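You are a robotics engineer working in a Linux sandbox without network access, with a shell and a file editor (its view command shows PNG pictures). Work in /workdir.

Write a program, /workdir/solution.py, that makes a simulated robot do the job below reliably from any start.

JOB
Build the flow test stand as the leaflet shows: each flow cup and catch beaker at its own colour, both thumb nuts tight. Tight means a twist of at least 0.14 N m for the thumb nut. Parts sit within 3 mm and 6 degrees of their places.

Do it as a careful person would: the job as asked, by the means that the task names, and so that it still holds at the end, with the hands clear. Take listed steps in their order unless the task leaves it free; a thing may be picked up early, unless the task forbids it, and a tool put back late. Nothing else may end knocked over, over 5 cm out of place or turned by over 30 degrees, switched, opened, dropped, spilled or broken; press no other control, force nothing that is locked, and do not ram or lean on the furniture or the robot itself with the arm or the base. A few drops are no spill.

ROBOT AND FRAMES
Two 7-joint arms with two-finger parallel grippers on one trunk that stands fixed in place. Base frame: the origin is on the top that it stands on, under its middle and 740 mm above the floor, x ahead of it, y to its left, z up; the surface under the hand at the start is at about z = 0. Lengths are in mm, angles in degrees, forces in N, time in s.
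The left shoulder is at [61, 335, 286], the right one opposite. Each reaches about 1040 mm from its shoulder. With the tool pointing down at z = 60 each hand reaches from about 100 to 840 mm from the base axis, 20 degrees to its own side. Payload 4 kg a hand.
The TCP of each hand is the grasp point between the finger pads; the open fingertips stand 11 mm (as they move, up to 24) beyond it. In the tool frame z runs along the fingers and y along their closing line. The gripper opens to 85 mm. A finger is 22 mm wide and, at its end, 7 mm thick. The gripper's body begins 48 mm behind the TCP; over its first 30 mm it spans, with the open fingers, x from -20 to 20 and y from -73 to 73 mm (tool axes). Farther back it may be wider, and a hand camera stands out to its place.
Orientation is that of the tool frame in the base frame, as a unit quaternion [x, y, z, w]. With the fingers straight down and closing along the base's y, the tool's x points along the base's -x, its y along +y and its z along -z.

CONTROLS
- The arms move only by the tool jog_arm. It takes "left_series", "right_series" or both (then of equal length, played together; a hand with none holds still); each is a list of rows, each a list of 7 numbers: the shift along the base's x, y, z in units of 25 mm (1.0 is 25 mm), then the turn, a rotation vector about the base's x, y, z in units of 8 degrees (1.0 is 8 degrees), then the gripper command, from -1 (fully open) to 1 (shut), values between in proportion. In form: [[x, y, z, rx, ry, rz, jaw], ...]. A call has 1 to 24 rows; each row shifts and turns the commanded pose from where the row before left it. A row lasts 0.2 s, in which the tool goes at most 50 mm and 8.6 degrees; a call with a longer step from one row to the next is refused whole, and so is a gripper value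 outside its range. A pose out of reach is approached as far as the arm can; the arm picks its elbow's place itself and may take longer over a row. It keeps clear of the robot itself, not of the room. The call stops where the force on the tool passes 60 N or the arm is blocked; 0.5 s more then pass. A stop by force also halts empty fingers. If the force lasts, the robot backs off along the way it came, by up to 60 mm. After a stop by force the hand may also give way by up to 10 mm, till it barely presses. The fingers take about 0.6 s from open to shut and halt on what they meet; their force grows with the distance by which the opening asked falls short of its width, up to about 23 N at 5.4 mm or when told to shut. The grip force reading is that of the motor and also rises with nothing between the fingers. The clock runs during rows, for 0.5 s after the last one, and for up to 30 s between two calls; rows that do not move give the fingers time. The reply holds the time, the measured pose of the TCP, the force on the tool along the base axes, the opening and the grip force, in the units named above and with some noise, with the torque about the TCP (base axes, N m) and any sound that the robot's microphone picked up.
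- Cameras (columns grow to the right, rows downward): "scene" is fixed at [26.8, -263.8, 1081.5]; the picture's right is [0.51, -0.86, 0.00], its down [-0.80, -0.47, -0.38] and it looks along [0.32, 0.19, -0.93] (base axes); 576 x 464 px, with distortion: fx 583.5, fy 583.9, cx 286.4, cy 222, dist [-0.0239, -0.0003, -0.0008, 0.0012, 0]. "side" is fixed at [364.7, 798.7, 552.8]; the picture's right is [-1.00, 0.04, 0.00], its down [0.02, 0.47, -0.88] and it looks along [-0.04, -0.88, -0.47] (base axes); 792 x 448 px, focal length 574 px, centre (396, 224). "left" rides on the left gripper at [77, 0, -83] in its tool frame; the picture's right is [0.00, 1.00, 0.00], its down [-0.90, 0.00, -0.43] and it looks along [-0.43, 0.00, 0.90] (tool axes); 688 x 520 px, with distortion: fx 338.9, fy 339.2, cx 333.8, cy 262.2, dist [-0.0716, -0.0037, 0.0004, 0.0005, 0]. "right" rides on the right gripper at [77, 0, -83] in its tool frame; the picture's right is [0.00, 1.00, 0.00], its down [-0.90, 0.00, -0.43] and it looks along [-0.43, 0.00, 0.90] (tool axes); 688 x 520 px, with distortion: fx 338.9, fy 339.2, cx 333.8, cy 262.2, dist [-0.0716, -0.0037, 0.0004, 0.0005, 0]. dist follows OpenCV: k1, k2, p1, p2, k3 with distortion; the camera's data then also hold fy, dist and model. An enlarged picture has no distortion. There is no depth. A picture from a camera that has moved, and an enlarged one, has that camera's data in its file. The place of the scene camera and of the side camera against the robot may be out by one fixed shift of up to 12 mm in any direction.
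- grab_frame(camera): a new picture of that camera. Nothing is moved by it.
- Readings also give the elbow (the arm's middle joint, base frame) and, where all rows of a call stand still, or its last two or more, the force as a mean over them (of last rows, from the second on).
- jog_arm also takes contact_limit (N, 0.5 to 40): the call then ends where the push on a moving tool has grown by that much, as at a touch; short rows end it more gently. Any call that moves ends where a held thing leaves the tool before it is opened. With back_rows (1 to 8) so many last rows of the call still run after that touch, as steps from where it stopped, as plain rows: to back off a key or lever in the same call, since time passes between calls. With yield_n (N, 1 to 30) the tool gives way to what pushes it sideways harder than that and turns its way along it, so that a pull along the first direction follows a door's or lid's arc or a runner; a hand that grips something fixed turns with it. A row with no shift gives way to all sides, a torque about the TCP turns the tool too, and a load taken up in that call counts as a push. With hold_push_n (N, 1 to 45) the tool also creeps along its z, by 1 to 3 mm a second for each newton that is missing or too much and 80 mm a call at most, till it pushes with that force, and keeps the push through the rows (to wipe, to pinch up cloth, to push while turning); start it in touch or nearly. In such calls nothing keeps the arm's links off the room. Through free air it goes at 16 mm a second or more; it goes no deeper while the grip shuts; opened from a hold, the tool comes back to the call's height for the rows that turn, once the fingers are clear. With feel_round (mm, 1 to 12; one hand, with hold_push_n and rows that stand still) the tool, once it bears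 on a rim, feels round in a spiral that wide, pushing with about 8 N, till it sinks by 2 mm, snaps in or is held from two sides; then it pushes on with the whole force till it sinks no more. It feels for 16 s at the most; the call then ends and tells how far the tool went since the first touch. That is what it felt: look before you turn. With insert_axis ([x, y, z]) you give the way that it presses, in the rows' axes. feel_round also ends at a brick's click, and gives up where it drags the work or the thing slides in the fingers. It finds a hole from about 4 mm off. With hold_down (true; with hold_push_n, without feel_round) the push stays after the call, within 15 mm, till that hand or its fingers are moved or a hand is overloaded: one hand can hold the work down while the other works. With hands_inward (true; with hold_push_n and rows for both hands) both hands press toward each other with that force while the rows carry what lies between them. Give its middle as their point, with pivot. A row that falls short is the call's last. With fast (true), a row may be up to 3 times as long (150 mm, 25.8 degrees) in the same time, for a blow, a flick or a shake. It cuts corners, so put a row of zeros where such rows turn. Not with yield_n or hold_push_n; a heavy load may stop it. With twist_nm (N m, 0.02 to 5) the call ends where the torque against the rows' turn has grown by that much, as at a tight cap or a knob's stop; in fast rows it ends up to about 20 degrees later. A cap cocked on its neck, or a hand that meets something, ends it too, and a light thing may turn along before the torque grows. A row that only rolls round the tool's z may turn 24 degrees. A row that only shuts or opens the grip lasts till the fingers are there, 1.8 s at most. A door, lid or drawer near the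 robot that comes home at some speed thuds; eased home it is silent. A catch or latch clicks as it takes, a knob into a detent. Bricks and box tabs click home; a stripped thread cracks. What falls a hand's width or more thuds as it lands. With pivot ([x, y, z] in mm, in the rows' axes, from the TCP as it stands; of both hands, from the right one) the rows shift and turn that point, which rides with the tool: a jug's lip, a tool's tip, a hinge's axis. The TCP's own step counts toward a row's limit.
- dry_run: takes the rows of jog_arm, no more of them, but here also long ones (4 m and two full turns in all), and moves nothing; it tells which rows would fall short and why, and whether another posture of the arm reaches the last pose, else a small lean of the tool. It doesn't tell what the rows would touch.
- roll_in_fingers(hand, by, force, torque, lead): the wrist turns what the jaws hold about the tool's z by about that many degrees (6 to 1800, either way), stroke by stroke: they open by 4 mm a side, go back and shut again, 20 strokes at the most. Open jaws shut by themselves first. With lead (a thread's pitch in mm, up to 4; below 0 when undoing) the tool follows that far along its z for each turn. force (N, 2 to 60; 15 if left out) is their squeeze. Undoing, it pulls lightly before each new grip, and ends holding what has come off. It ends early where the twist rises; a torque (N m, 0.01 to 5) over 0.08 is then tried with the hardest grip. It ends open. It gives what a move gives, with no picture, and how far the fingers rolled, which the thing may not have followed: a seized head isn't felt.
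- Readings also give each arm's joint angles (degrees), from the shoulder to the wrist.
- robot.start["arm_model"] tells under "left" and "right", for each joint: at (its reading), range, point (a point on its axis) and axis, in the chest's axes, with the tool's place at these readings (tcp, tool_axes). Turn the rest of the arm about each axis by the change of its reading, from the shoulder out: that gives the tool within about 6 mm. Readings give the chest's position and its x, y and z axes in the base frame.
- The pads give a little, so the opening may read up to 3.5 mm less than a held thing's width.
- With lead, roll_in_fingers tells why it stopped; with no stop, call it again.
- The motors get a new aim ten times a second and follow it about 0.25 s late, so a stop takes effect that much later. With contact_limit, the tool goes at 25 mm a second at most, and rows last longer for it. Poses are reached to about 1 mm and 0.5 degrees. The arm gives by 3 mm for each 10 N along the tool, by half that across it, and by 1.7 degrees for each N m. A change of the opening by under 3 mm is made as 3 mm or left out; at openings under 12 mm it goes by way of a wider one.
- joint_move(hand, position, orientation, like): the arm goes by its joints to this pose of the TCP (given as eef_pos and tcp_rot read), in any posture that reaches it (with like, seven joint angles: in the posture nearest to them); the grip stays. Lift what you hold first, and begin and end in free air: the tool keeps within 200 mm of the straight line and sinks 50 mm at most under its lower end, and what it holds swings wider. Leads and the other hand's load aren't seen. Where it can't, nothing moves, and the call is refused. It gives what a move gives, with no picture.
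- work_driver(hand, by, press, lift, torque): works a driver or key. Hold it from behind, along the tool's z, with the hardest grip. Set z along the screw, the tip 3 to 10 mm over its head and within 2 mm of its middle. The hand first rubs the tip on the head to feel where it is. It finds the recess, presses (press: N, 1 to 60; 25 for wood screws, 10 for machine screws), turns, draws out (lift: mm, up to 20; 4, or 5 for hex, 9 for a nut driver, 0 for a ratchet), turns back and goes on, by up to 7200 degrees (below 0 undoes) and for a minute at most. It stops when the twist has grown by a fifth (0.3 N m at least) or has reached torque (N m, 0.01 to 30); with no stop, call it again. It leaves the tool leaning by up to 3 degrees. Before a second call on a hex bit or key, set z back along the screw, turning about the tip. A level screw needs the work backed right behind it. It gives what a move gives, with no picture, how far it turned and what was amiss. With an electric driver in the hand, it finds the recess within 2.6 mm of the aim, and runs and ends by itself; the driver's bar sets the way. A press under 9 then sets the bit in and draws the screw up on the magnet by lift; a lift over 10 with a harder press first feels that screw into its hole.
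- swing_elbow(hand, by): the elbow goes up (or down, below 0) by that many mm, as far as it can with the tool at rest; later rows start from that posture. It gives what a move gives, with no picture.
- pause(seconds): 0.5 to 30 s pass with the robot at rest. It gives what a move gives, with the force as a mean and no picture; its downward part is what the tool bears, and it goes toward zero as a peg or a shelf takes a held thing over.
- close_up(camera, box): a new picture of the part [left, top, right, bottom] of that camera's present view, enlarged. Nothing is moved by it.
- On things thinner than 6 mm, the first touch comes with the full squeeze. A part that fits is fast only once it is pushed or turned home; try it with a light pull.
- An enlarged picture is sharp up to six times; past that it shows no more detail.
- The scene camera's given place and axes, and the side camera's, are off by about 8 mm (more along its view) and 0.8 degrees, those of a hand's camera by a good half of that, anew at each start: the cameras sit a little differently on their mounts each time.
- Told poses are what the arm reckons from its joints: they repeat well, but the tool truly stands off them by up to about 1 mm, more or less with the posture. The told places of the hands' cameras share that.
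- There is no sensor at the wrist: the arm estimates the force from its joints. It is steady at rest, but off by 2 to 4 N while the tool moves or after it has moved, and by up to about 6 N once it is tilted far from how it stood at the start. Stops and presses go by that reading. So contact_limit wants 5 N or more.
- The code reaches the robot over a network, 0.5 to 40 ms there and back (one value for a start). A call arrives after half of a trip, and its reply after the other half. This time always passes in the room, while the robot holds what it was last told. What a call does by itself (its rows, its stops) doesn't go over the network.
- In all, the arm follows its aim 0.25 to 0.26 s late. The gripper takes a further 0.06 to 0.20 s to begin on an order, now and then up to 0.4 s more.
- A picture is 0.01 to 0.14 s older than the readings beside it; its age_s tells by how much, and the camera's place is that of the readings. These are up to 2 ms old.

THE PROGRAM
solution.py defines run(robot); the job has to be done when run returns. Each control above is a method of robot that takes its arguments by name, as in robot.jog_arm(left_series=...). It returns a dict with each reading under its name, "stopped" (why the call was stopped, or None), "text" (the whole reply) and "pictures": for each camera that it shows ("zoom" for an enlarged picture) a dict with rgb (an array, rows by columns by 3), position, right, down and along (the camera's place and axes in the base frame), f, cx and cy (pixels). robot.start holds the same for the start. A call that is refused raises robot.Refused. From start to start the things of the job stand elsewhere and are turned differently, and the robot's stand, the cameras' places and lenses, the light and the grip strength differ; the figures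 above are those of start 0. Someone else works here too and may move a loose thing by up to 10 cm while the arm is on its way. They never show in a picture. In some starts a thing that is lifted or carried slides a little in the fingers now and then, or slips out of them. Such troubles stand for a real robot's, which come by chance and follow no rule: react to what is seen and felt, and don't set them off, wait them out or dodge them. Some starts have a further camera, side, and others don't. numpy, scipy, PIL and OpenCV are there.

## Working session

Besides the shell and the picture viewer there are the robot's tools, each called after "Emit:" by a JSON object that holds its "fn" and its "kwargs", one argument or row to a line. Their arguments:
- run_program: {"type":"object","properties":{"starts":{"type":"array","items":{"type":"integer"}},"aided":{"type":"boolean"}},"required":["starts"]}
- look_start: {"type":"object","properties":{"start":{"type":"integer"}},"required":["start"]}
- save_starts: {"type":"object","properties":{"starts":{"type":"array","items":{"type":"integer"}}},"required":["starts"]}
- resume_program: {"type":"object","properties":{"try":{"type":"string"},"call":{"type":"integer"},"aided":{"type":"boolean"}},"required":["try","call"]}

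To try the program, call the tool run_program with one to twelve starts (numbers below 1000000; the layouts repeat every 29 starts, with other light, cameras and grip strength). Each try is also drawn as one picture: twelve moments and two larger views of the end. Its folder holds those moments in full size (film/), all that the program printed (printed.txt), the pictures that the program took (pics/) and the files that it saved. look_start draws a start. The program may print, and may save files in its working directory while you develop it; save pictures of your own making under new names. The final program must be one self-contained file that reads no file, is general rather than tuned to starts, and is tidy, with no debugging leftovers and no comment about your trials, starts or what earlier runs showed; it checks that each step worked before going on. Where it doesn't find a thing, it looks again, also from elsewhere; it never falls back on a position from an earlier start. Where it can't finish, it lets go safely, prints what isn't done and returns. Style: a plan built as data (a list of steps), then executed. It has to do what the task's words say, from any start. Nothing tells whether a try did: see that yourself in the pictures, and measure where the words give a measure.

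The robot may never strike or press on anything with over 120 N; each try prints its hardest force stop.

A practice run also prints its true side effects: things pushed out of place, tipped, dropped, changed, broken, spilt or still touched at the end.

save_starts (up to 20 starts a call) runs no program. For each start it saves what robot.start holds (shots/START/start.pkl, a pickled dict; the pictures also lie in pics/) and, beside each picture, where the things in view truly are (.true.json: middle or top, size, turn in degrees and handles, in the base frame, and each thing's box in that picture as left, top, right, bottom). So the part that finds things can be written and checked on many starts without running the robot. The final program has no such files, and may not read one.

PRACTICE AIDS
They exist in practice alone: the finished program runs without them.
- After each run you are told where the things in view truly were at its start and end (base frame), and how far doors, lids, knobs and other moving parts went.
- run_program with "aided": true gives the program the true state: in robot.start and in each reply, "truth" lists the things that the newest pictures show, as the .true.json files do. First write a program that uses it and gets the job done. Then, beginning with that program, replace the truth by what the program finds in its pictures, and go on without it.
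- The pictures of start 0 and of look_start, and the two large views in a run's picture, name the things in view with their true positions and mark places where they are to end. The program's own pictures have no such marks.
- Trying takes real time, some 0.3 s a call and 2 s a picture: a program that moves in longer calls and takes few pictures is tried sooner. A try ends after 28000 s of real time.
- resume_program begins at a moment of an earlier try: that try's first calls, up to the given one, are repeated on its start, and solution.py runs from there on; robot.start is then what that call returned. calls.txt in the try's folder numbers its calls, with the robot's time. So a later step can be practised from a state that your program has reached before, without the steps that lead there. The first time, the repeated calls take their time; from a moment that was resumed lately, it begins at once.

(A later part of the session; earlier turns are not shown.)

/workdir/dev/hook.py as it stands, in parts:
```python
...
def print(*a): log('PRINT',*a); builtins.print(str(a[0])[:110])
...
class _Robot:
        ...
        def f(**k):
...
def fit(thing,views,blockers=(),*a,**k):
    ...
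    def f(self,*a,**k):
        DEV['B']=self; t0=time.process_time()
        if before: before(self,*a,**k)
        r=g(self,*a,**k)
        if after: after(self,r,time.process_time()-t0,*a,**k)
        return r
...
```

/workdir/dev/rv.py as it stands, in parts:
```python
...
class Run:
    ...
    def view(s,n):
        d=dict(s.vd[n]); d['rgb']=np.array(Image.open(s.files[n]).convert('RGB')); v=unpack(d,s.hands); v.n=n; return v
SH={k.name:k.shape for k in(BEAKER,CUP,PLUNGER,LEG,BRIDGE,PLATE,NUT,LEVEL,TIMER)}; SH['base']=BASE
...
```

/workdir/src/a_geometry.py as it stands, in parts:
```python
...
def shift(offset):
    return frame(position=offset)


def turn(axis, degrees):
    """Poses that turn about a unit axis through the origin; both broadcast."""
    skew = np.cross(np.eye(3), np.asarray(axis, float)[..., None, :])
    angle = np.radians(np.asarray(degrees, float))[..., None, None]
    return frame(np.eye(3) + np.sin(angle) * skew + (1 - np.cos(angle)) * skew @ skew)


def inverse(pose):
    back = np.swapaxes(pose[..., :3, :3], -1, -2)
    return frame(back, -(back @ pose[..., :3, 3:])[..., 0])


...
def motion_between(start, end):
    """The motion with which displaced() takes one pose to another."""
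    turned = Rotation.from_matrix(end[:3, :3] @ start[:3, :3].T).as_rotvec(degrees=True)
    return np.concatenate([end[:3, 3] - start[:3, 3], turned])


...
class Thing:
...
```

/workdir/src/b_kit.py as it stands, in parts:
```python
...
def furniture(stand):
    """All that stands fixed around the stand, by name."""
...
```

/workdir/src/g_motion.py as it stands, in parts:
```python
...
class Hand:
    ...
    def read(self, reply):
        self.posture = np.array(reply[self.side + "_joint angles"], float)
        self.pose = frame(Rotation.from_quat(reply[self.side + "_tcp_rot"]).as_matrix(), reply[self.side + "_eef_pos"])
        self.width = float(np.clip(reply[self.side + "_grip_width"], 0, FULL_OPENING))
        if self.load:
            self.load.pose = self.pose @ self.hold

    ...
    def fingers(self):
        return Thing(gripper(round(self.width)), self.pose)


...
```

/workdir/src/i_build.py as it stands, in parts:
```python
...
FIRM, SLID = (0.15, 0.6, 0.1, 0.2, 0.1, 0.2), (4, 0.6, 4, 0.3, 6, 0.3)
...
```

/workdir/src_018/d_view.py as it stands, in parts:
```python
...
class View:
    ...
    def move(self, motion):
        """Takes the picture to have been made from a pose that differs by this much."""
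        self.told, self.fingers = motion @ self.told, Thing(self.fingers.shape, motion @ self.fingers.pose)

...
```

View /workdir/m0.png

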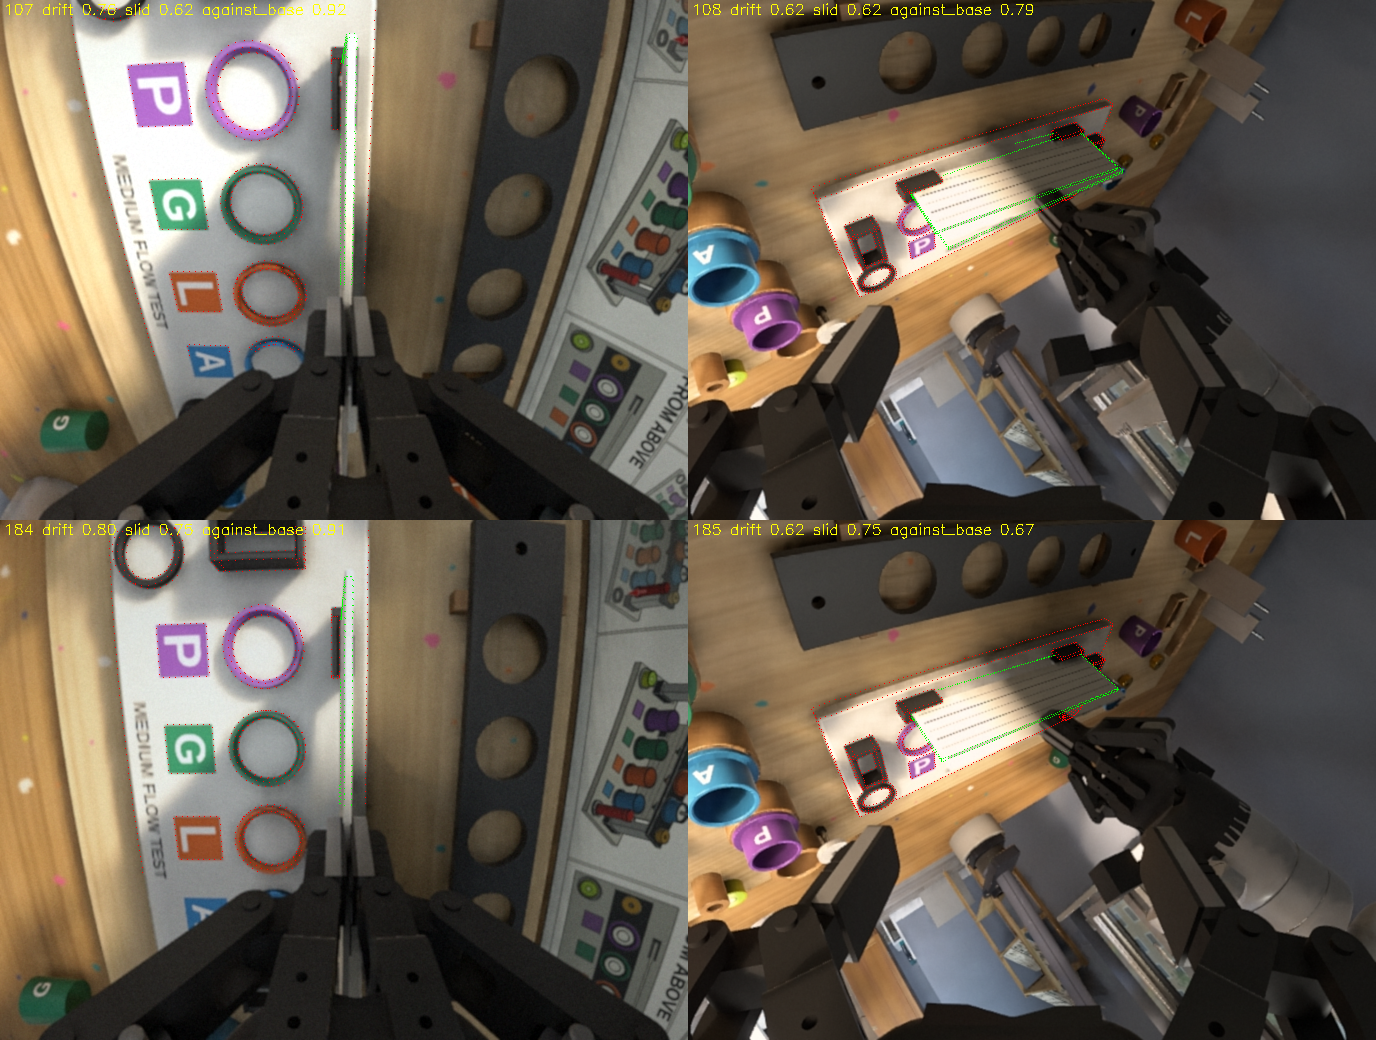

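```bash
cd /workdir && cat > dev/t37.py <<'E'
exec(open('dev/rv.py').read())
def case(name,n):
    R=Run(name); f=[f for f in R.fits if f['who']=='firm' and n in f['n']][0]; vs=[R.view(k) for k in f['n']]
    for v,t in zip(vs,f['told']): v.move(t@inverse(v.told))
    tool=vs[0].fingers.pose; hold=inverse(tool)@f['start']; bl=[vs[0].fingers]+list(furniture(R.stand).values())+[Thing(SH[a],T) for a,T in f['blockers']]
    out=[]
    for z,a in [(0,0),(0,-4),(0,4),(0,-8),(0,8),(-9,-4),(9,-4),(-9,4),(9,4),(-9,0),(9,0)]:
        h=shift((0,0,z+15))@turn(Y,a)@shift((0,0,-15))@hold
        r=fit(Thing(SH[f['name']],tool@h),vs,bl,SLID,(3,2,1.3,.8,.6,.5),tool[:3,:3]); m=motion_between(hold,inverse(tool)@r.pose)
        out.append(f"{r.support:.2f}/{r.edges}({m[0]:.0f},{m[2]:.0f},{m[4]:.1f})")
    print(name,n,' '.join(out))
for a in sys.argv[1:]: case(a.split(':')[0],int(a.split(':')[1]))
E
python3 dev/t37.py 019_start19:108 019_start19:94 019_start19:113 019_start19:185 018_start36:115 018_start36:142 018_start36:111 019_start2:110 019_start2:122 019_start2:203
```

```text
019_start19 108 0.62/379(-2,-1,-1.2) 0.67/384(-2,-1,-4.7) 0.56/428(-1,1,2.9) 0.67/383(-2,-1,-4.7) 0.41/455(5,-0,8.9) 0.54/376(-2,-9,-4.6) 0.71/351(-2,9,-3.8) 0.50/402(-1,-10,3.3) 0.54/400(-0,7,4.5) 0.49/412(-3,-7,-0.4) 0.71/348(-2,9,-3.8)
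019_start19 94 0.66/367(-0,-1,0.3) 0.67/362(0,-2,-1.6) 0.64/359(-0,-0,1.6) 0.57/310(-2,-1,-8.1) 0.61/389(1,1,7.8) 0.66/362(0,-10,-2.6) 0.81/302(0,10,-0.8) 0.61/368(-1,-7,2.8) 0.75/307(1,10,0.9) 0.73/356(-0,-11,-0.5) 0.65/306(1,9,-0.0)
019_start19 113 0.73/483(0,-0,0.1) 0.69/481(-0,-1,-0.5) 0.68/481(0,-1,0.8) 0.46/469(-4,-2,-7.2) 0.48/475(3,0,7.5) 0.53/477(-1,-8,-3.3) 0.48/497(-0,7,-4.7) 0.56/477(1,-7,3.9) 0.46/508(3,7,4.8) 0.72/474(-0,-11,-0.1) 0.57/505(-0,10,0.0)
019_start19 185 0.75/410(-1,-0,-1.4) 0.75/410(-1,-0,-1.4) 0.54/391(0,2,3.3) 0.48/357(-4,-4,-9.1) 0.47/405(3,1,7.6) 0.50/395(-3,-8,-6.0) 0.65/336(-3,9,-1.4) 0.57/445(0,-8,3.5) 0.56/361(2,9,5.3) 0.71/416(2,-11,-1.3) 0.66/335(-3,9,-1.3)
018_start36 115 0.86/389(1,-1,3.9) 0.54/354(0,1,-2.8) 0.86/394(1,-1,3.8) 0.49/348(-2,0,-8.4) 0.84/397(1,-1,4.0) 0.54/358(-1,-8,-3.0) 0.49/300(-1,8,-4.1) 0.70/372(0,-9,3.9) 0.64/370(2,8,3.9) 0.75/370(1,-10,2.0) 0.76/357(2,9,3.2)
018_start36 142 0.66/374(1,-0,0.3) 0.84/357(-2,-0,-4.4) 0.57/336(1,0,1.8) 0.84/356(-2,-0,-4.4) 0.54/371(4,-1,7.7) 0.67/360(-3,-8,-4.7) 0.65/286(-0,9,-4.4) 0.60/342(2,-9,3.5) 0.60/339(2,7,3.7) 0.65/424(-2,-9,1.5) 0.51/380(-0,7,-0.2)
018_start36 111 0.85/420(0,0,-0.1) 0.78/423(0,1,-1.0) 0.85/423(-0,0,-0.0) 0.51/387(-1,-1,-7.5) 0.49/460(2,0,7.6) 0.54/388(-0,-7,-3.6) 0.69/444(0,10,-0.8) 0.70/388(-0,-9,1.0) 0.55/463(1,7,4.0) 0.75/389(-0,-8,0.1) 0.61/450(1,9,-0.1)
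019_start2 110 0.74/386(-2,-1,-3.6) 0.84/424(-2,-1,-4.9) 0.43/294(1,1,3.7) 0.85/358(-2,-1,-4.8) 0.43/289(3,-1,8.7) 0.62/311(-1,-9,-3.6) 0.76/357(-3,10,-4.3) 0.50/290(1,-9,2.7) 0.55/338(1,8,4.5) 0.61/310(-1,-7,-1.1) 0.64/386(-1,5,0.0)
019_start2 122 0.72/286(2,-1,2.8) 0.48/407(-2,0,-5.4) 0.85/363(2,-0,4.6) 0.50/418(-3,-1,-8.1) 0.85/361(2,-0,4.7) 0.44/301(-1,-9,-3.5) 0.52/366(-1,8,-3.4) 0.70/292(2,-10,2.4) 0.65/268(2,9,4.7) 0.64/302(2,-8,1.3) 0.61/371(1,7,0.1)
019_start2 203 0.88/313(0,-0,0.1) 0.77/260(-0,-1,-2.3) 0.87/261(0,-0,0.1) 0.50/264(-2,-1,-7.5) 0.52/228(2,-0,8.2) 0.61/282(1,-10,-3.3) 0.59/229(-2,7,-4.9) 0.71/257(1,-8,3.1) 0.85/214(-2,11,-0.0) 0.63/259(1,-9,1.5) 0.71/216(-1,9,-0.1)
```

```bash
cd /workdir && ls && wc -l src/*.py && cat build.py && cat dev/ed.py
```

```text
build.py
dev
m0.png
m1.png
m2.png
mont.py
pics
runs
shots
solution.py
src
src_018
start0
tab.py
   285 src/a_geometry.py
   144 src/b_kit.py
   115 src/c_arm.py
   105 src/d_view.py
   126 src/e_fit.py
   272 src/f_find.py
   317 src/g_motion.py
   213 src/h_plan.py
   563 src/i_build.py
  2140 total
"""python3 build.py [dev files...]: concatenates src/*.py (and the dev files) into solution.py"""
import glob,sys
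open('solution.py','w').write(''.join(open(f).read() for f in sorted(glob.glob('src/*.py'))+sys.argv[1:]))
def sub(f,a,b,n=1):
    s=open(f).read(); assert s.count(a)>=1,(f,a); open(f,'w').write(s.replace(a,b) if n==0 else s.replace(a,b,n))
def between(f,a,b,new):
    s=open(f).read(); i=s.index(a); j=s.index(b,i) if b else len(s); open(f,'w').write(s[:i]+new+s[j:])
A,B,C,D,E,F,G,H,I=sorted(__import__('glob').glob('/workdir/src/[a-i]_*.py')); HOOK='/workdir/dev/hook.py'
```

```bash
cd /workdir && cat src/a_*.py src/b_*.py src/c_*.py
```

```text
"""Builds the flow test stand from its loose parts.

Every part and fixture is modelled as a few boxes and turned solids. The same models serve to find
the parts in the pictures of the hand cameras and to keep the arms clear of everything. PLAN lists
the steps of the leaflet; run() works through it and checks each step before it begins the next.
Lengths are in mm and angles in degrees. A pose is a 4 x 4 matrix in the robot's base frame.
"""
from collections import Counter, namedtuple
from contextlib import suppress
from dataclasses import dataclass
from functools import lru_cache
from itertools import islice, product

import cv2
import numpy as np
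from scipy import ndimage
from scipy.optimize import least_squares
from scipy.sparse.csgraph import dijkstra
from scipy.spatial.transform import Rotation


# ---------------------------------------------------------------------------------------------
# Poses and solids
# ---------------------------------------------------------------------------------------------

X, Y, Z = np.eye(3)


def frame(rotation=np.eye(3), position=(0, 0, 0)):
    """Poses from rotations and positions; both broadcast."""
    rotation, position = np.asarray(rotation, float), np.asarray(position, float)
    pose = np.zeros(np.broadcast_shapes(rotation.shape[:-2], position.shape[:-1]) + (4, 4))
    pose[..., :3, :3], pose[..., :3, 3], pose[..., 3, 3] = rotation, position, 1
    return pose


def shift(offset):
    return frame(position=offset)


def turn(axis, degrees):
    """Poses that turn about a unit axis through the origin; both broadcast."""
    skew = np.cross(np.eye(3), np.asarray(axis, float)[..., None, :])
    angle = np.radians(np.asarray(degrees, float))[..., None, None]
    return frame(np.eye(3) + np.sin(angle) * skew + (1 - np.cos(angle)) * skew @ skew)


def inverse(pose):
    back = np.swapaxes(pose[..., :3, :3], -1, -2)
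    return frame(back, -(back @ pose[..., :3, 3:])[..., 0])


def apply(pose, points):
    """Points (n x 3) carried by a pose, or by each pose of a stack."""
    return points @ np.swapaxes(pose[..., :3, :3], -1, -2) + pose[..., None, :3, 3]


def displaced(pose, motion):
    """The pose shifted by motion[:3] and turned about its own origin by the rotation vector motion[3:]."""
    return frame(Rotation.from_rotvec(motion[3:], degrees=True).as_matrix() @ pose[:3, :3], pose[:3, 3] + motion[:3])


def motion_between(start, end):
    """The motion with which displaced() takes one pose to another."""
    turned = Rotation.from_matrix(end[:3, :3] @ start[:3, :3].T).as_rotvec(degrees=True)
    return np.concatenate([end[:3, 3] - start[:3, 3], turned])


def norm(vectors):
    return np.sqrt(np.einsum("...i,...i->...", vectors, vectors))


def unit(vectors):
    return vectors / np.maximum(norm(vectors), 1e-9)[..., None]


def angle_between(a, b):
    return np.degrees(np.arccos(np.clip(np.sum(unit(a) * unit(b), -1), -1, 1)))


def spread(low, high, step):
    """Evenly spaced values from low to high, at most a step apart."""
    return np.linspace(low, high, int(np.ceil(abs(high - low) / step - 1e-6)) + 1)


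def middles(low, high, step):
    """The middles of equal pieces from low to high, each at most a step long."""
    ends = spread(low, high, step)
    return (ends[1:] + ends[:-1]) / 2 if len(ends) > 1 else ends


def grid(*values):
    return np.stack(np.meshgrid(*values, indexing="ij"), -1).reshape(-1, len(values))


def within(columns, corners, margin):
    """The indices of the points, given as three rows of coordinates, that are near the box around the corners."""
    low, high = corners.min(0) - margin, corners.max(0) + margin
    near = np.flatnonzero((columns[1] >= low[1]) & (columns[1] <= high[1]))
    for axis in (0, 2):
        values = columns[axis][near]
        near = near[(values >= low[axis]) & (values <= high[axis])]
    return near


class Box:
    """A box, given by its ranges in x, y and z."""

    def __init__(self, x, y, z):
        self.low, self.high = np.sort(np.array([x, y, z], float)).T
        self.corners = grid(*zip(self.low, self.high))

    def distance(self, points):
        beyond = np.maximum(self.low - points, points - self.high)
        deepest = np.maximum(np.maximum(beyond[..., 0], beyond[..., 1]), beyond[..., 2])
        return norm(np.maximum(beyond, 0)) + np.minimum(deepest, 0)

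    def skin(self, step):
        points = grid(*(spread(low, high, step) for low, high in zip(self.low, self.high)))
        return points[((points == self.low) | (points == self.high)).any(1) & (self.distance(points) < 1e-6)]

    def spheres(self):
        """Rows of centre and radius that fill the box."""
        radius = min(self.high - self.low) / 2
        centres = grid(*(spread(low + radius, high - radius, 1.5 * radius) for low, high in zip(self.low, self.high)))
        return np.vstack([np.insert(centres, 3, radius, 1), np.insert(self.corners, 3, 0, 1)])

    def outline(self, eye, step):
        """Points on the edges of the faces that look toward the eye, and the edges' directions."""
        points, tangents = [np.empty((0, 3))], [np.empty((0, 3))]
        for axis in np.flatnonzero(self.high - self.low > 2):
            others = [i for i in range(3) if i != axis]
            for corner in np.unique(self.corners[self.corners[:, axis] == self.low[axis]], axis=0):
                facing = [eye[i] < corner[i] == self.low[i] or eye[i] > corner[i] == self.high[i] for i in others]
                if any(facing):
                    along = middles(0, self.high[axis] - self.low[axis], step)
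                    points.append(corner + np.outer(along, np.eye(3)[axis]))
                    tangents.append(np.tile(np.eye(3)[axis], (len(along), 1)))
        return np.vstack(points), np.vstack(tangents)


class Drilled(Box):
    """A box with upright round holes along its y axis, given as (y, radius)."""

    def __init__(self, x, y, z, holes):
        super().__init__(x, y, z)
        self.holes = holes

    def distance(self, points):
        hollows = [radius - np.hypot(points[..., 0], points[..., 1] - y) for y, radius in self.holes]
        return np.max([super().distance(points), *hollows], 0)


class Lathe:
    """A solid turned about an upright axis; its section is a polygon of (radius, z), anticlockwise."""

    CELL, BORDER = 0.25, 6

    def __init__(self, section, at=(0, 0)):
        self.section, self.at = np.array(section, float), np.array([*at, 0.0])
        (_, bottom), (radius, top) = self.section.min(0), self.section.max(0)
        self.corners = Box((-radius, radius), (-radius, radius), (bottom, top)).corners + self.at
        self.origin = np.array([0, bottom - self.BORDER])
        self.extent = np.array([radius + self.BORDER, top + self.BORDER]) - self.origin
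        filled = np.zeros(np.rint(self.extent[::-1] / self.CELL).astype(int) + 1, np.uint8)
        cv2.fillPoly(filled, [np.rint((self.section - self.origin) / self.CELL).astype(np.int32)], 1)
        inside = np.maximum(ndimage.distance_transform_edt(filled) - 1, 0)
        self.distances = (ndimage.distance_transform_edt(1 - filled) - inside) * self.CELL

    def distance(self, points):
        radius = np.hypot(points[..., 0] - self.at[0], points[..., 1] - self.at[1])
        height = points[..., 2] - self.origin[1]
        column, row = np.minimum(radius, self.extent[0]), np.clip(height, 0, self.extent[1])
        known = self.distances[(row / self.CELL + 0.5).astype(int), (column / self.CELL + 0.5).astype(int)]
        return known + np.hypot(radius - column, height - row)

    def _points(self, radius, height, angle):
        return np.stack(np.broadcast_arrays(radius * np.cos(angle), radius * np.sin(angle), height), -1) + self.at

    def _sides(self):
        return zip(self.section, np.roll(self.section, -1, 0))

    def skin(self, step):
        rings = [a + (b - a) * share for a, b in self._sides() if max(a[0], b[0]) > 0
                 for share in spread(0, 1, step / max(norm(b - a), 1e-6))[:-1]]
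        return np.vstack([self._points(r, z, middles(0, 2 * np.pi, min(1.6, step / max(r, 1)))) for r, z in rings])

    def outline(self, eye, step):
        """Points on the circular edges and on the silhouette from the eye, and their directions."""
        points, tangents = [np.empty((0, 3))], [np.empty((0, 3))]
        eye = eye - self.at
        for (r0, z0), (r1, z1) in self._sides():
            if r0 > 1:
                angle = middles(0, 2 * np.pi, step / r0)
                points.append(self._points(r0, z0, angle))
                tangents.append(np.stack([-np.sin(angle), np.cos(angle), 0 * angle], -1))
            if z1 - z0 > 2:
                cosine = (r0 + (eye[2] - z0) * (r1 - r0) / (z1 - z0)) / max(np.hypot(eye[0], eye[1]), 1e-6)
                for side in (-1, 1) if abs(cosine) < 0.98 else ():
                    angle = np.arctan2(eye[1], eye[0]) + side * np.arccos(cosine)
                    start, end = self._points(r0, z0, angle), self._points(r1, z1, angle)
                    share = middles(0, 1, step / norm(end - start))
                    points.append(start + np.outer(share, end - start))
                    tangents.append(np.tile(unit(end - start), (len(share), 1)))
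        return np.vstack(points), np.vstack(tangents)


class Balls:
    """A union of spheres."""

    def __init__(self, centres, radii):
        self.centres, self.radii = centres, radii
        self.corners = np.vstack([centres - radii[:, None], centres + radii[:, None]])

    def distance(self, points):
        return np.min([norm(points - centre) - radius for centre, radius in zip(self.centres, self.radii)], 0)


def tube(inner, outer, bottom, top, at=(0, 0)):
    return Lathe([(inner, bottom), (outer, bottom), (outer, top), (inner, top)], at)


def circle(radius, z, at=(0, 0)):
    return Lathe([(radius, z)], at)


class Shape:
    """A union of solids. Its lines are further edges that can be seen on it but take up no room."""

    def __init__(self, *solids, lines=()):
        self.solids, self.lines = solids, tuple(lines)
        corners = np.vstack([solid.corners for solid in solids])
        self.bounds = Box(*zip(corners.min(0), corners.max(0)))

    def distance(self, points, horizon):
        """The distance of each point from the shape where that is under the horizon, else the horizon or more."""
        if len(self.solids) == 1:
            return self.solids[0].distance(points)
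        distances, columns = np.full(len(points), float(horizon)), np.ascontiguousarray(points.T)
        for solid in self.solids:
            near = within(columns, solid.corners, horizon)
            if len(near):
                distances[near] = np.minimum(distances[near], solid.distance(points[near]))
        return distances

    @lru_cache(None)
    def skin(self, step):
        return np.vstack([solid.skin(step) for solid in self.solids])

    def outline(self, eye, step):
        """The edge points that the shape itself does not hide from the eye, and their directions."""
        edges = [part.outline(eye, step) for part in self.solids + self.lines]
        points, tangents = (np.vstack(column) for column in zip(*edges))
        rays = points[:, None] + unit(eye - points)[:, None] * np.arange(1.2, 60, 1.2)[:, None]
        seen = self.distance(rays.reshape(-1, 3), 0).reshape(rays.shape[:2]).min(1) > -0.2
        return points[seen], tangents[seen]


@dataclass(eq=False)
class Thing:
    shape: Shape
    pose: np.ndarray

    @property
    def position(self):
        return self.pose[:3, 3]


def clearance(things, points, radii=0.0, horizon=30.0):
    """How far each point (or sphere) is from the nearest thing, counted up to the horizon."""
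    radii = np.broadcast_to(radii, points.shape[:-1])
    gaps = np.full(radii.shape, float(horizon))
    for group in (radii <= 10, radii > 10):
        if group.any():
            centres, reach = points[group], horizon + radii[group].max()
            columns, distances = np.ascontiguousarray(centres.T), np.full(len(centres), reach)
            low, high = columns.min(1) - reach, columns.max(1) + reach
            for thing in things:
                corners = apply(thing.pose, thing.shape.bounds.corners)
                if (corners.min(0) < high).all() and (corners.max(0) > low).all():
                    near = within(columns, corners, reach)
                    local = apply(inverse(thing.pose), centres[near])
                    distances[near] = np.minimum(distances[near], thing.shape.distance(local, reach))
            gaps[group] = np.minimum(distances - radii[group], horizon)
    return gaps


# ---------------------------------------------------------------------------------------------
# The kit. Places are given in the stand's frame: its origin lies on the table under the middle of
# the four rings, x points to the leaflet and y to the left. A part's frame has z up when built in.
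# ---------------------------------------------------------------------------------------------

BOARD_TOP, BASE_TOP, BRIDGE_TOP = 9.0, 23.0, 123.0
STATIONS = {"purple": 87.0, "green": 29.0, "orange": -29.0, "blue": -87.0}
LEFT, RIGHT = 142.0, -142.0
SLOT_X, SQUARE_X, FRONT_RING_X = 44.8, -48.5, -64.4


def ring(inner, outer, height, at):
    top = BASE_TOP + height
    return Lathe([(inner, BASE_TOP), (outer, BASE_TOP), (outer, top), (inner + 1.8, top), (inner, top - 2.5)], at)


def walls(middle, half, thickness, z):
    """Four walls around a rectangular hollow."""
    (x, y), (a, b) = middle, half
    return ([Box((x + side * a, x + side * (a + thickness)), (y - b - thickness, y + b + thickness), z) for side in (-1, 1)]
            + [Box((x - a - thickness, x + a + thickness), (y + side * b, y + side * (b + thickness)), z) for side in (-1, 1)])


def slot(side):
    z = (BASE_TOP, 38)
    return ([Box((SLOT_X + wall * 1.7, SLOT_X + wall * 6), (side * 70, side * 100.5), z) for wall in (-1, 1)]
            + [Box((SLOT_X - 6, SLOT_X + 6), (side * 100.5, side * 105), z)])


SLAB = Box((-90, 59.3), (-165, 165), (BOARD_TOP, BASE_TOP))
RINGS = {colour: ring(18.1, 22.85, 5, (0, y)) for colour, y in STATIONS.items()}
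SQUARES = {colour: Box((SQUARE_X - 15, SQUARE_X + 15), (y - 15, y + 15), (BASE_TOP, BASE_TOP))
           for colour, y in STATIONS.items()}
BLACK_SEATS = [*(wall for y in (LEFT, RIGHT) for wall in walls((0, y), (20.45, 8.35), 3.9, (BASE_TOP, 38))), *slot(1), *slot(-1),
               *(ring(15.15, 19.75, 6.5, (FRONT_RING_X, y)) for y in (LEFT, RIGHT))]
BASE = Shape(SLAB, *RINGS.values(), *BLACK_SEATS, lines=SQUARES.values())

TABLE = Box((-400, 400), (-600, 600), (-40, 0))
BOARD = Box((-145, 195), (-440, 440), (0, BOARD_TOP))
HOLDER_ROW = (-89, -13, 63, 139)
HOLDERS = [*(tube(19.5, 25.5, BOARD_TOP, 41, (x, 235)) for x in HOLDER_ROW),
           *(tube(5.5, 13, BOARD_TOP, 39, (x, 315)) for x in HOLDER_ROW),
           *(Box((108, 182), (y - 6, y + 6), (BOARD_TOP, 19)) for y in (-115, 115)),
           *(Box((-45, 95), (-390 + side * 2, -390 + side * 9), (BOARD_TOP, 24.5)) for side in (-1, 1)),
           *walls((45, -315), (21, 9), 5, (BOARD_TOP, 22)), *walls((135, -315), (21, 9), 5, (BOARD_TOP, 22))]


def furniture(stand):
    """All that stands fixed around the stand, by name."""
    def fixed(*solids, pose=frame()):
        return Thing(Shape(*solids), stand @ pose)

    return {"table": fixed(TABLE), "board": fixed(BOARD), "base": Thing(BASE, stand), "holders": fixed(*HOLDERS),
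            "leaflet": fixed(Box((0, 4), (-211, 211), (-3, 310)), pose=shift((203, 0, 5)) @ turn(Y, 30)),
            "leaflet's foot": fixed(Box((203, 400), (-211, 211), (0, 4))),
            "back wall": fixed(Box((400, 500), (-700, 300), (0, 1500))),
            "sill": fixed(Box((400, 600), (300, 900), (0, 140)), Box((335, 400), (250, 900), (85, 140))),
            "right wall": fixed(Box((-700, 500), (-720, -615), (0, 1500)))}


Band = namedtuple("Band", "low high width spin cost", defaults=[0, 0])


@dataclass(eq=False)
class Kind:
    """What is known of a kind of part.

    rests: the attitudes in which it may be found, up to a turn about the vertical; it is safe in the first few.
    bands: the stretches of its z axis where it may be gripped, with its width there along the spun y axis.
    entry: how far it is lowered from the mouth of its seat; it is let go when it is still short of home by so much.
    play: by how much it may lean when it has been let go in its seat.
    flips: the turns that leave it looking the same; a round part may also spin freely about its axis.
    painted: the solids that show its colour. A mirroring part shows it on its upper face alone.
    """
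    name: str
    shape: Shape
    rests: np.ndarray
    safe_rests: int
    bands: list
    entry: float
    short: float = 0.0
    play: float = 5.0
    round: bool = True
    flips: tuple = ()
    painted: Shape = None
    mirrors: bool = False

    @property
    def is_long(self):
        return self.shape.bounds.high.max() > 90


BOX_FLIPS = (turn(Z, 180), turn(X, 180), turn(Y, 180))
BEAKER = Kind("catch beaker", Shape(Lathe([(0, -21), (17, -21), (19.9, 21), (18.4, 21), (15.3, -18), (0, -18)])),
              rests=turn(Y, [0, 86, 22, 45, 180]), safe_rests=2, bands=[Band(-4, 21, 39.5), Band(-21, -4, 36.5)], entry=5)
CUP = Kind("flow cup", Shape(Lathe([(2, -28), (3.2, -28), (3.2, -24), (19, -12), (19, 2), (23.7, 2), (23.7, 5), (19, 5),
                                    (19, 28), (17, 28), (16, 26), (16, -12), (2, -12)])),
           rests=turn(Y, [45, 100, 0, 22, 75, 180]), safe_rests=2, bands=[Band(7, 28, 38), Band(-12, 0, 38)], entry=30)
PLUNGER = Kind("plunger", Shape(Lathe([(0, -37), (2, -37), (5, -33), (5, -29), (3, -29), (3, -7.5), (15.5, -7.5), (15.5, 1),
                                       (3, 1), (3, 19.5), (9, 19.5), (9, 37), (0, 37)])),
               rests=turn(Y, [99, 0, 20, 45, 70, 85, 114, 180]), safe_rests=1,
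               bands=[Band(19.5, 37, 18), Band(-7.5, 1, 31), Band(-34.5, -29, 10, cost=1.5)], entry=42, play=10,
               painted=Shape(tube(0, 15.5, -7.5, 1), tube(0, 9, 19.5, 37), tube(0, 4, -37, -29)))
LEG = Kind("leg", Shape(Box((-20, 20), (-8, 8), (-57, 35)), tube(0, 2.75, 35, 57)),
           rests=np.array([frame(), turn(X, 90), turn(Y, 90)]), safe_rests=3,
           bands=[Band(-57, 35, 16), Band(-57, 35, 40, 90)], entry=15,
           round=False, flips=(turn(Z, 180),), painted=Shape(Box((-20, 20), (-8, 8), (-57, 35))), mirrors=True)
BRIDGE_HOLES = [*((y, 19.65) for y in STATIONS.values()), (LEFT, 3.65), (RIGHT, 3.65)]
BRIDGE = Kind("bridge", Shape(Drilled((-27, 27), (-158, 158), (-4, 4), BRIDGE_HOLES),
                              lines=[circle(radius, 4, (0, y)) for y, radius in BRIDGE_HOLES]),
              rests=np.array([frame(), shift(10 * Z)]), safe_rests=1, bands=[Band(-4, 4, 54, 90)], entry=22,
              round=False, flips=BOX_FLIPS)
PLATE = Kind("ruled plate", Shape(Box((-1.5, 1.5), (-99.5, 99.5), (-35, 35))),
             rests=turn(Y, [0, 90]), safe_rests=0, bands=[Band(10, 35, 3, 90)], entry=15, round=False, flips=BOX_FLIPS)
NUT = Kind("thumb nut", Shape(Lathe([(3.5, -7.5), (7.7, -7.5), (7.7, -2.6), (13.2, -2.6), (13.2, 7.5), (3.5, 7.5)])),
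           rests=turn(Y, [0, 90, 22, 180]), safe_rests=2, bands=[Band(-2.5, 7.5, 26.5)], entry=7, short=7)
LEVEL = Kind("level", Shape(tube(0, 14.8, -8, 8), lines=[circle(5.6, 8), circle(3.4, 8)]),
             rests=turn(Y, [0, 90, 22, 180]), safe_rests=2, bands=[Band(-8, 8, 29.5)], entry=3.5, short=3)
TIMER = Kind("sand timer", Shape(tube(0, 13, -37.5, -28.5), tube(0, 11.8, -28.5, 28.5), tube(0, 13, 28.5, 37.5)),
             rests=turn(Y, [0, 90, 20, 80]), safe_rests=2, bands=[Band(28.5, 37.5, 26), Band(-26, 26, 23.6)], entry=6.5,
             flips=(turn(X, 180),), painted=Shape(tube(0, 13, -37.5, -28.5), tube(0, 13, 28.5, 37.5)))


@dataclass(eq=False)
class Part:
    """A loose part, with the views that show it where it is. Its pose is None while that is not known."""
    kind: Kind
    colour: str
    pose: np.ndarray = None
    last_seen: np.ndarray = None
    views: tuple = ()

    def forget(self):
        self.last_seen, self.pose, self.views = self.position, None, ()

    @property
    def shape(self):
        return self.kind.shape

    @property
    def position(self):
        return self.pose[:3, 3]


# ---------------------------------------------------------------------------------------------
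# The robot's body
# ---------------------------------------------------------------------------------------------

FULL_OPENING = 85.0
JOINT_MARGIN = 7.0
POLE = Thing(Shape(tube(0, 55, 0, 1100), Box((0, 85), (-45, 45), (0, 150)), Box((-200, 700), (-500, 500), (980, 1500))),
             frame())
BEHIND_POLE = Thing(Shape(Box((-900, -50), (-250, 250), (0, 1100))), frame())


def fingertip(opening):
    """How far the fingertips stand beyond the TCP; they swing forward as they close."""
    return 24.3 - 57.15 + np.sqrt(57.15 ** 2 - (opening / 2 - 4.9) ** 2)


@lru_cache(None)
def gripper(opening):
    """The fingers and the palm, in the tool frame."""
    half, tip = opening / 2, fingertip(opening)
    finger = [((-11, 11), (half, half + 7), (tip - 37, tip)),
              ((-8, 8), (half + 7, half + 14), (tip - 45, tip - 6)),
              ((-14, 14), (half, half + 33), (tip - 62, tip - 43)),
              ((-19, 19), (min(half + 18, 50), max(half + 32, 70)), (tip - 95, tip - 52))]
    return Shape(*(Box(x, side * np.array(y), z) for x, y, z in finger for side in (-1, 1)),
                 Box((-20, 20), (-42, 42), (-95, -48)))


@lru_cache(None)
def gripper_spheres(opening):
    """The whole hand with its camera and wrist, as rows of centre and radius in the tool frame."""
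    fittings = (Box((62, 100), (-22, 22), (-122, -84)), Box((-56, -30), (-18, 18), (-127, -82)),
                Box((30, 85), (-45, 45), (-170, -130)))
    wrist = [(0, 0, z, 42) for z in range(-125, -250, -25)]
    return np.vstack([solid.spheres() for solid in gripper(opening).solids + fittings] + wrist)


class Arm:
    """Kinematics of one arm. Postures are rows of seven joint angles."""

    SWIVELS = (0, 20, -20, 45, -45)

    def __init__(self, start, side):
        model = start["arm_model"][side]
        chest = frame(np.transpose(start["chest axes"]), start["chest position"])
        self.limits = np.array(model["range"], float).T
        self.reference = np.array(model["at"], float)
        self.points = apply(chest, np.array(model["point"]))
        self.axes = unit(np.array(model["axis"]) @ chest[:3, :3].T)
        self.tool = chest @ frame(Rotation.from_matrix(np.transpose(model["tool_axes"])).as_matrix(), model["tcp"])
        points, axes, tool = self.forward(np.zeros(7))
        self.signs = np.sign([axes[i, 1 if i % 2 else 2] for i in range(7)])
        self.straight_tool = frame(tool[:3, :3])
        self.shoulder = np.array([*points[0, :2], points[1, 2]])
        self.upper, self.fore, self.wrist = np.diff([points[1, 2], points[3, 2], points[5, 2], tool[2, 3]])
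        self.column = Thing(Shape(tube(0, 56, 0, self.shoulder[2] + 55, self.shoulder[:2])), frame())

    def forward(self, postures):
        """The joints' points and axes, and the tool's pose."""
        turns = turn(self.axes, postures - self.reference)
        turns[..., :3, 3] = self.points - (turns[..., :3, :3] @ self.points[..., None])[..., 0]
        chain, points, axes = np.eye(4), [], []
        for i in range(7):
            chain = chain @ turns[..., i, :, :]
            points.append(chain[..., :3, :3] @ self.points[i] + chain[..., :3, 3])
            axes.append(chain[..., :3, :3] @ self.axes[i])
        return np.stack(points, -2), np.stack(axes, -2), chain @ self.tool

    def follow(self, postures, goals, rounds=6):
        """The postures next to the given ones that reach the goals, as jogging finds them; NaN where none does."""
        postures = np.array(np.broadcast_to(postures, goals.shape[:-2] + (7,)))
        for _ in range(rounds):
            points, axes, tool = self.forward(postures)
            twist = np.cross(tool[..., :3, :3], goals[..., :3, :3], axis=-2).sum(-1) / 2
            error = np.concatenate([(goals - tool)[..., :3, 3] / 300, twist], -1)
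            effect = np.concatenate([np.cross(axes, tool[..., None, :3, 3] - points) / 300, axes], -1)
            system = np.swapaxes(effect, -1, -2) @ effect + 1e-4 * np.eye(6)
            step = np.degrees(effect @ np.linalg.solve(system, error[..., None]))[..., 0]
            postures += step / np.maximum(abs(step).max(-1, keepdims=True) / 20, 1)
        return np.where((norm(error) < 0.01)[..., None], postures, np.nan)

    def rough_postures(self, goals):
        """Elbow-up postures for each goal, over the swivels and both ways of the wrist, good to a few degrees."""
        goals = goals[..., None, :, :]
        span = goals[..., :3, 3] - self.wrist * goals[..., :3, 2] - self.shoulder
        swivel = np.radians(self.SWIVELS)
        with np.errstate(invalid="ignore"):
            elbow = np.arccos((norm(span) ** 2 - self.upper ** 2 - self.fore ** 2) / (2 * self.upper * self.fore))
            ahead, aside = (self.fore * np.sin(elbow) * part(swivel) for part in (np.cos, np.sin))
            radial = np.sqrt(span[..., 0] ** 2 + span[..., 1] ** 2 - aside ** 2)
        lean = np.arctan2(radial, span[..., 2]) - np.arctan2(ahead, self.upper + self.fore * np.cos(elbow))
        heading = np.arctan2(span[..., 1], span[..., 0]) - np.arctan2(aside, radial)
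        arm = np.degrees(np.broadcast_arrays(heading, lean, swivel, elbow))
        forearm = turn(Z, arm[0]) @ turn(Y, arm[1]) @ turn(Z, arm[2]) @ turn(Y, arm[3])
        rest = inverse(forearm) @ goals @ self.straight_tool.T
        wrist = np.degrees([np.arctan2(rest[..., 1, 2], rest[..., 0, 2]), np.arccos(np.clip(rest[..., 2, 2], -1, 1)),
                            np.arctan2(rest[..., 2, 1], -rest[..., 2, 0])])
        flipped = [wrist[0] + 180, -wrist[1], wrist[2] + 180]
        angles = np.concatenate([np.stack([*arm, *way], -1) for way in (wrist, flipped)], -2)
        return (angles * self.signs + 180) % 360 - 180

    def margin(self, postures):
        """How far postures are from the joints' limits and from a stretched elbow or wrist."""
        room = np.minimum(postures - self.limits[0], self.limits[1] - postures).min(-1)
        return np.nan_to_num(np.minimum(room, abs(postures[..., [3, 5]]).min(-1) - 8), nan=-180)

    def link_spheres(self, postures):
        """Centres and radii of spheres along the upper arm, the forearm and the wrist."""
        points, _, tool = self.forward(postures)
        stations = [points[..., 1, :], points[..., 3, :], points[..., 5, :], tool[..., :3, 3] - 250 * tool[..., :3, 2]]
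        links = [(0, np.linspace(0.4, 1, 7), 56), (1, np.linspace(0.12, 1, 8), 52), (2, [0.5, 1], 46)]
        centres = [stations[i] + (stations[i + 1] - stations[i]) * share for i, shares, _ in links for share in shares]
        return np.stack(centres, -2), np.array([radius for _, shares, radius in links for _ in shares], float)
```

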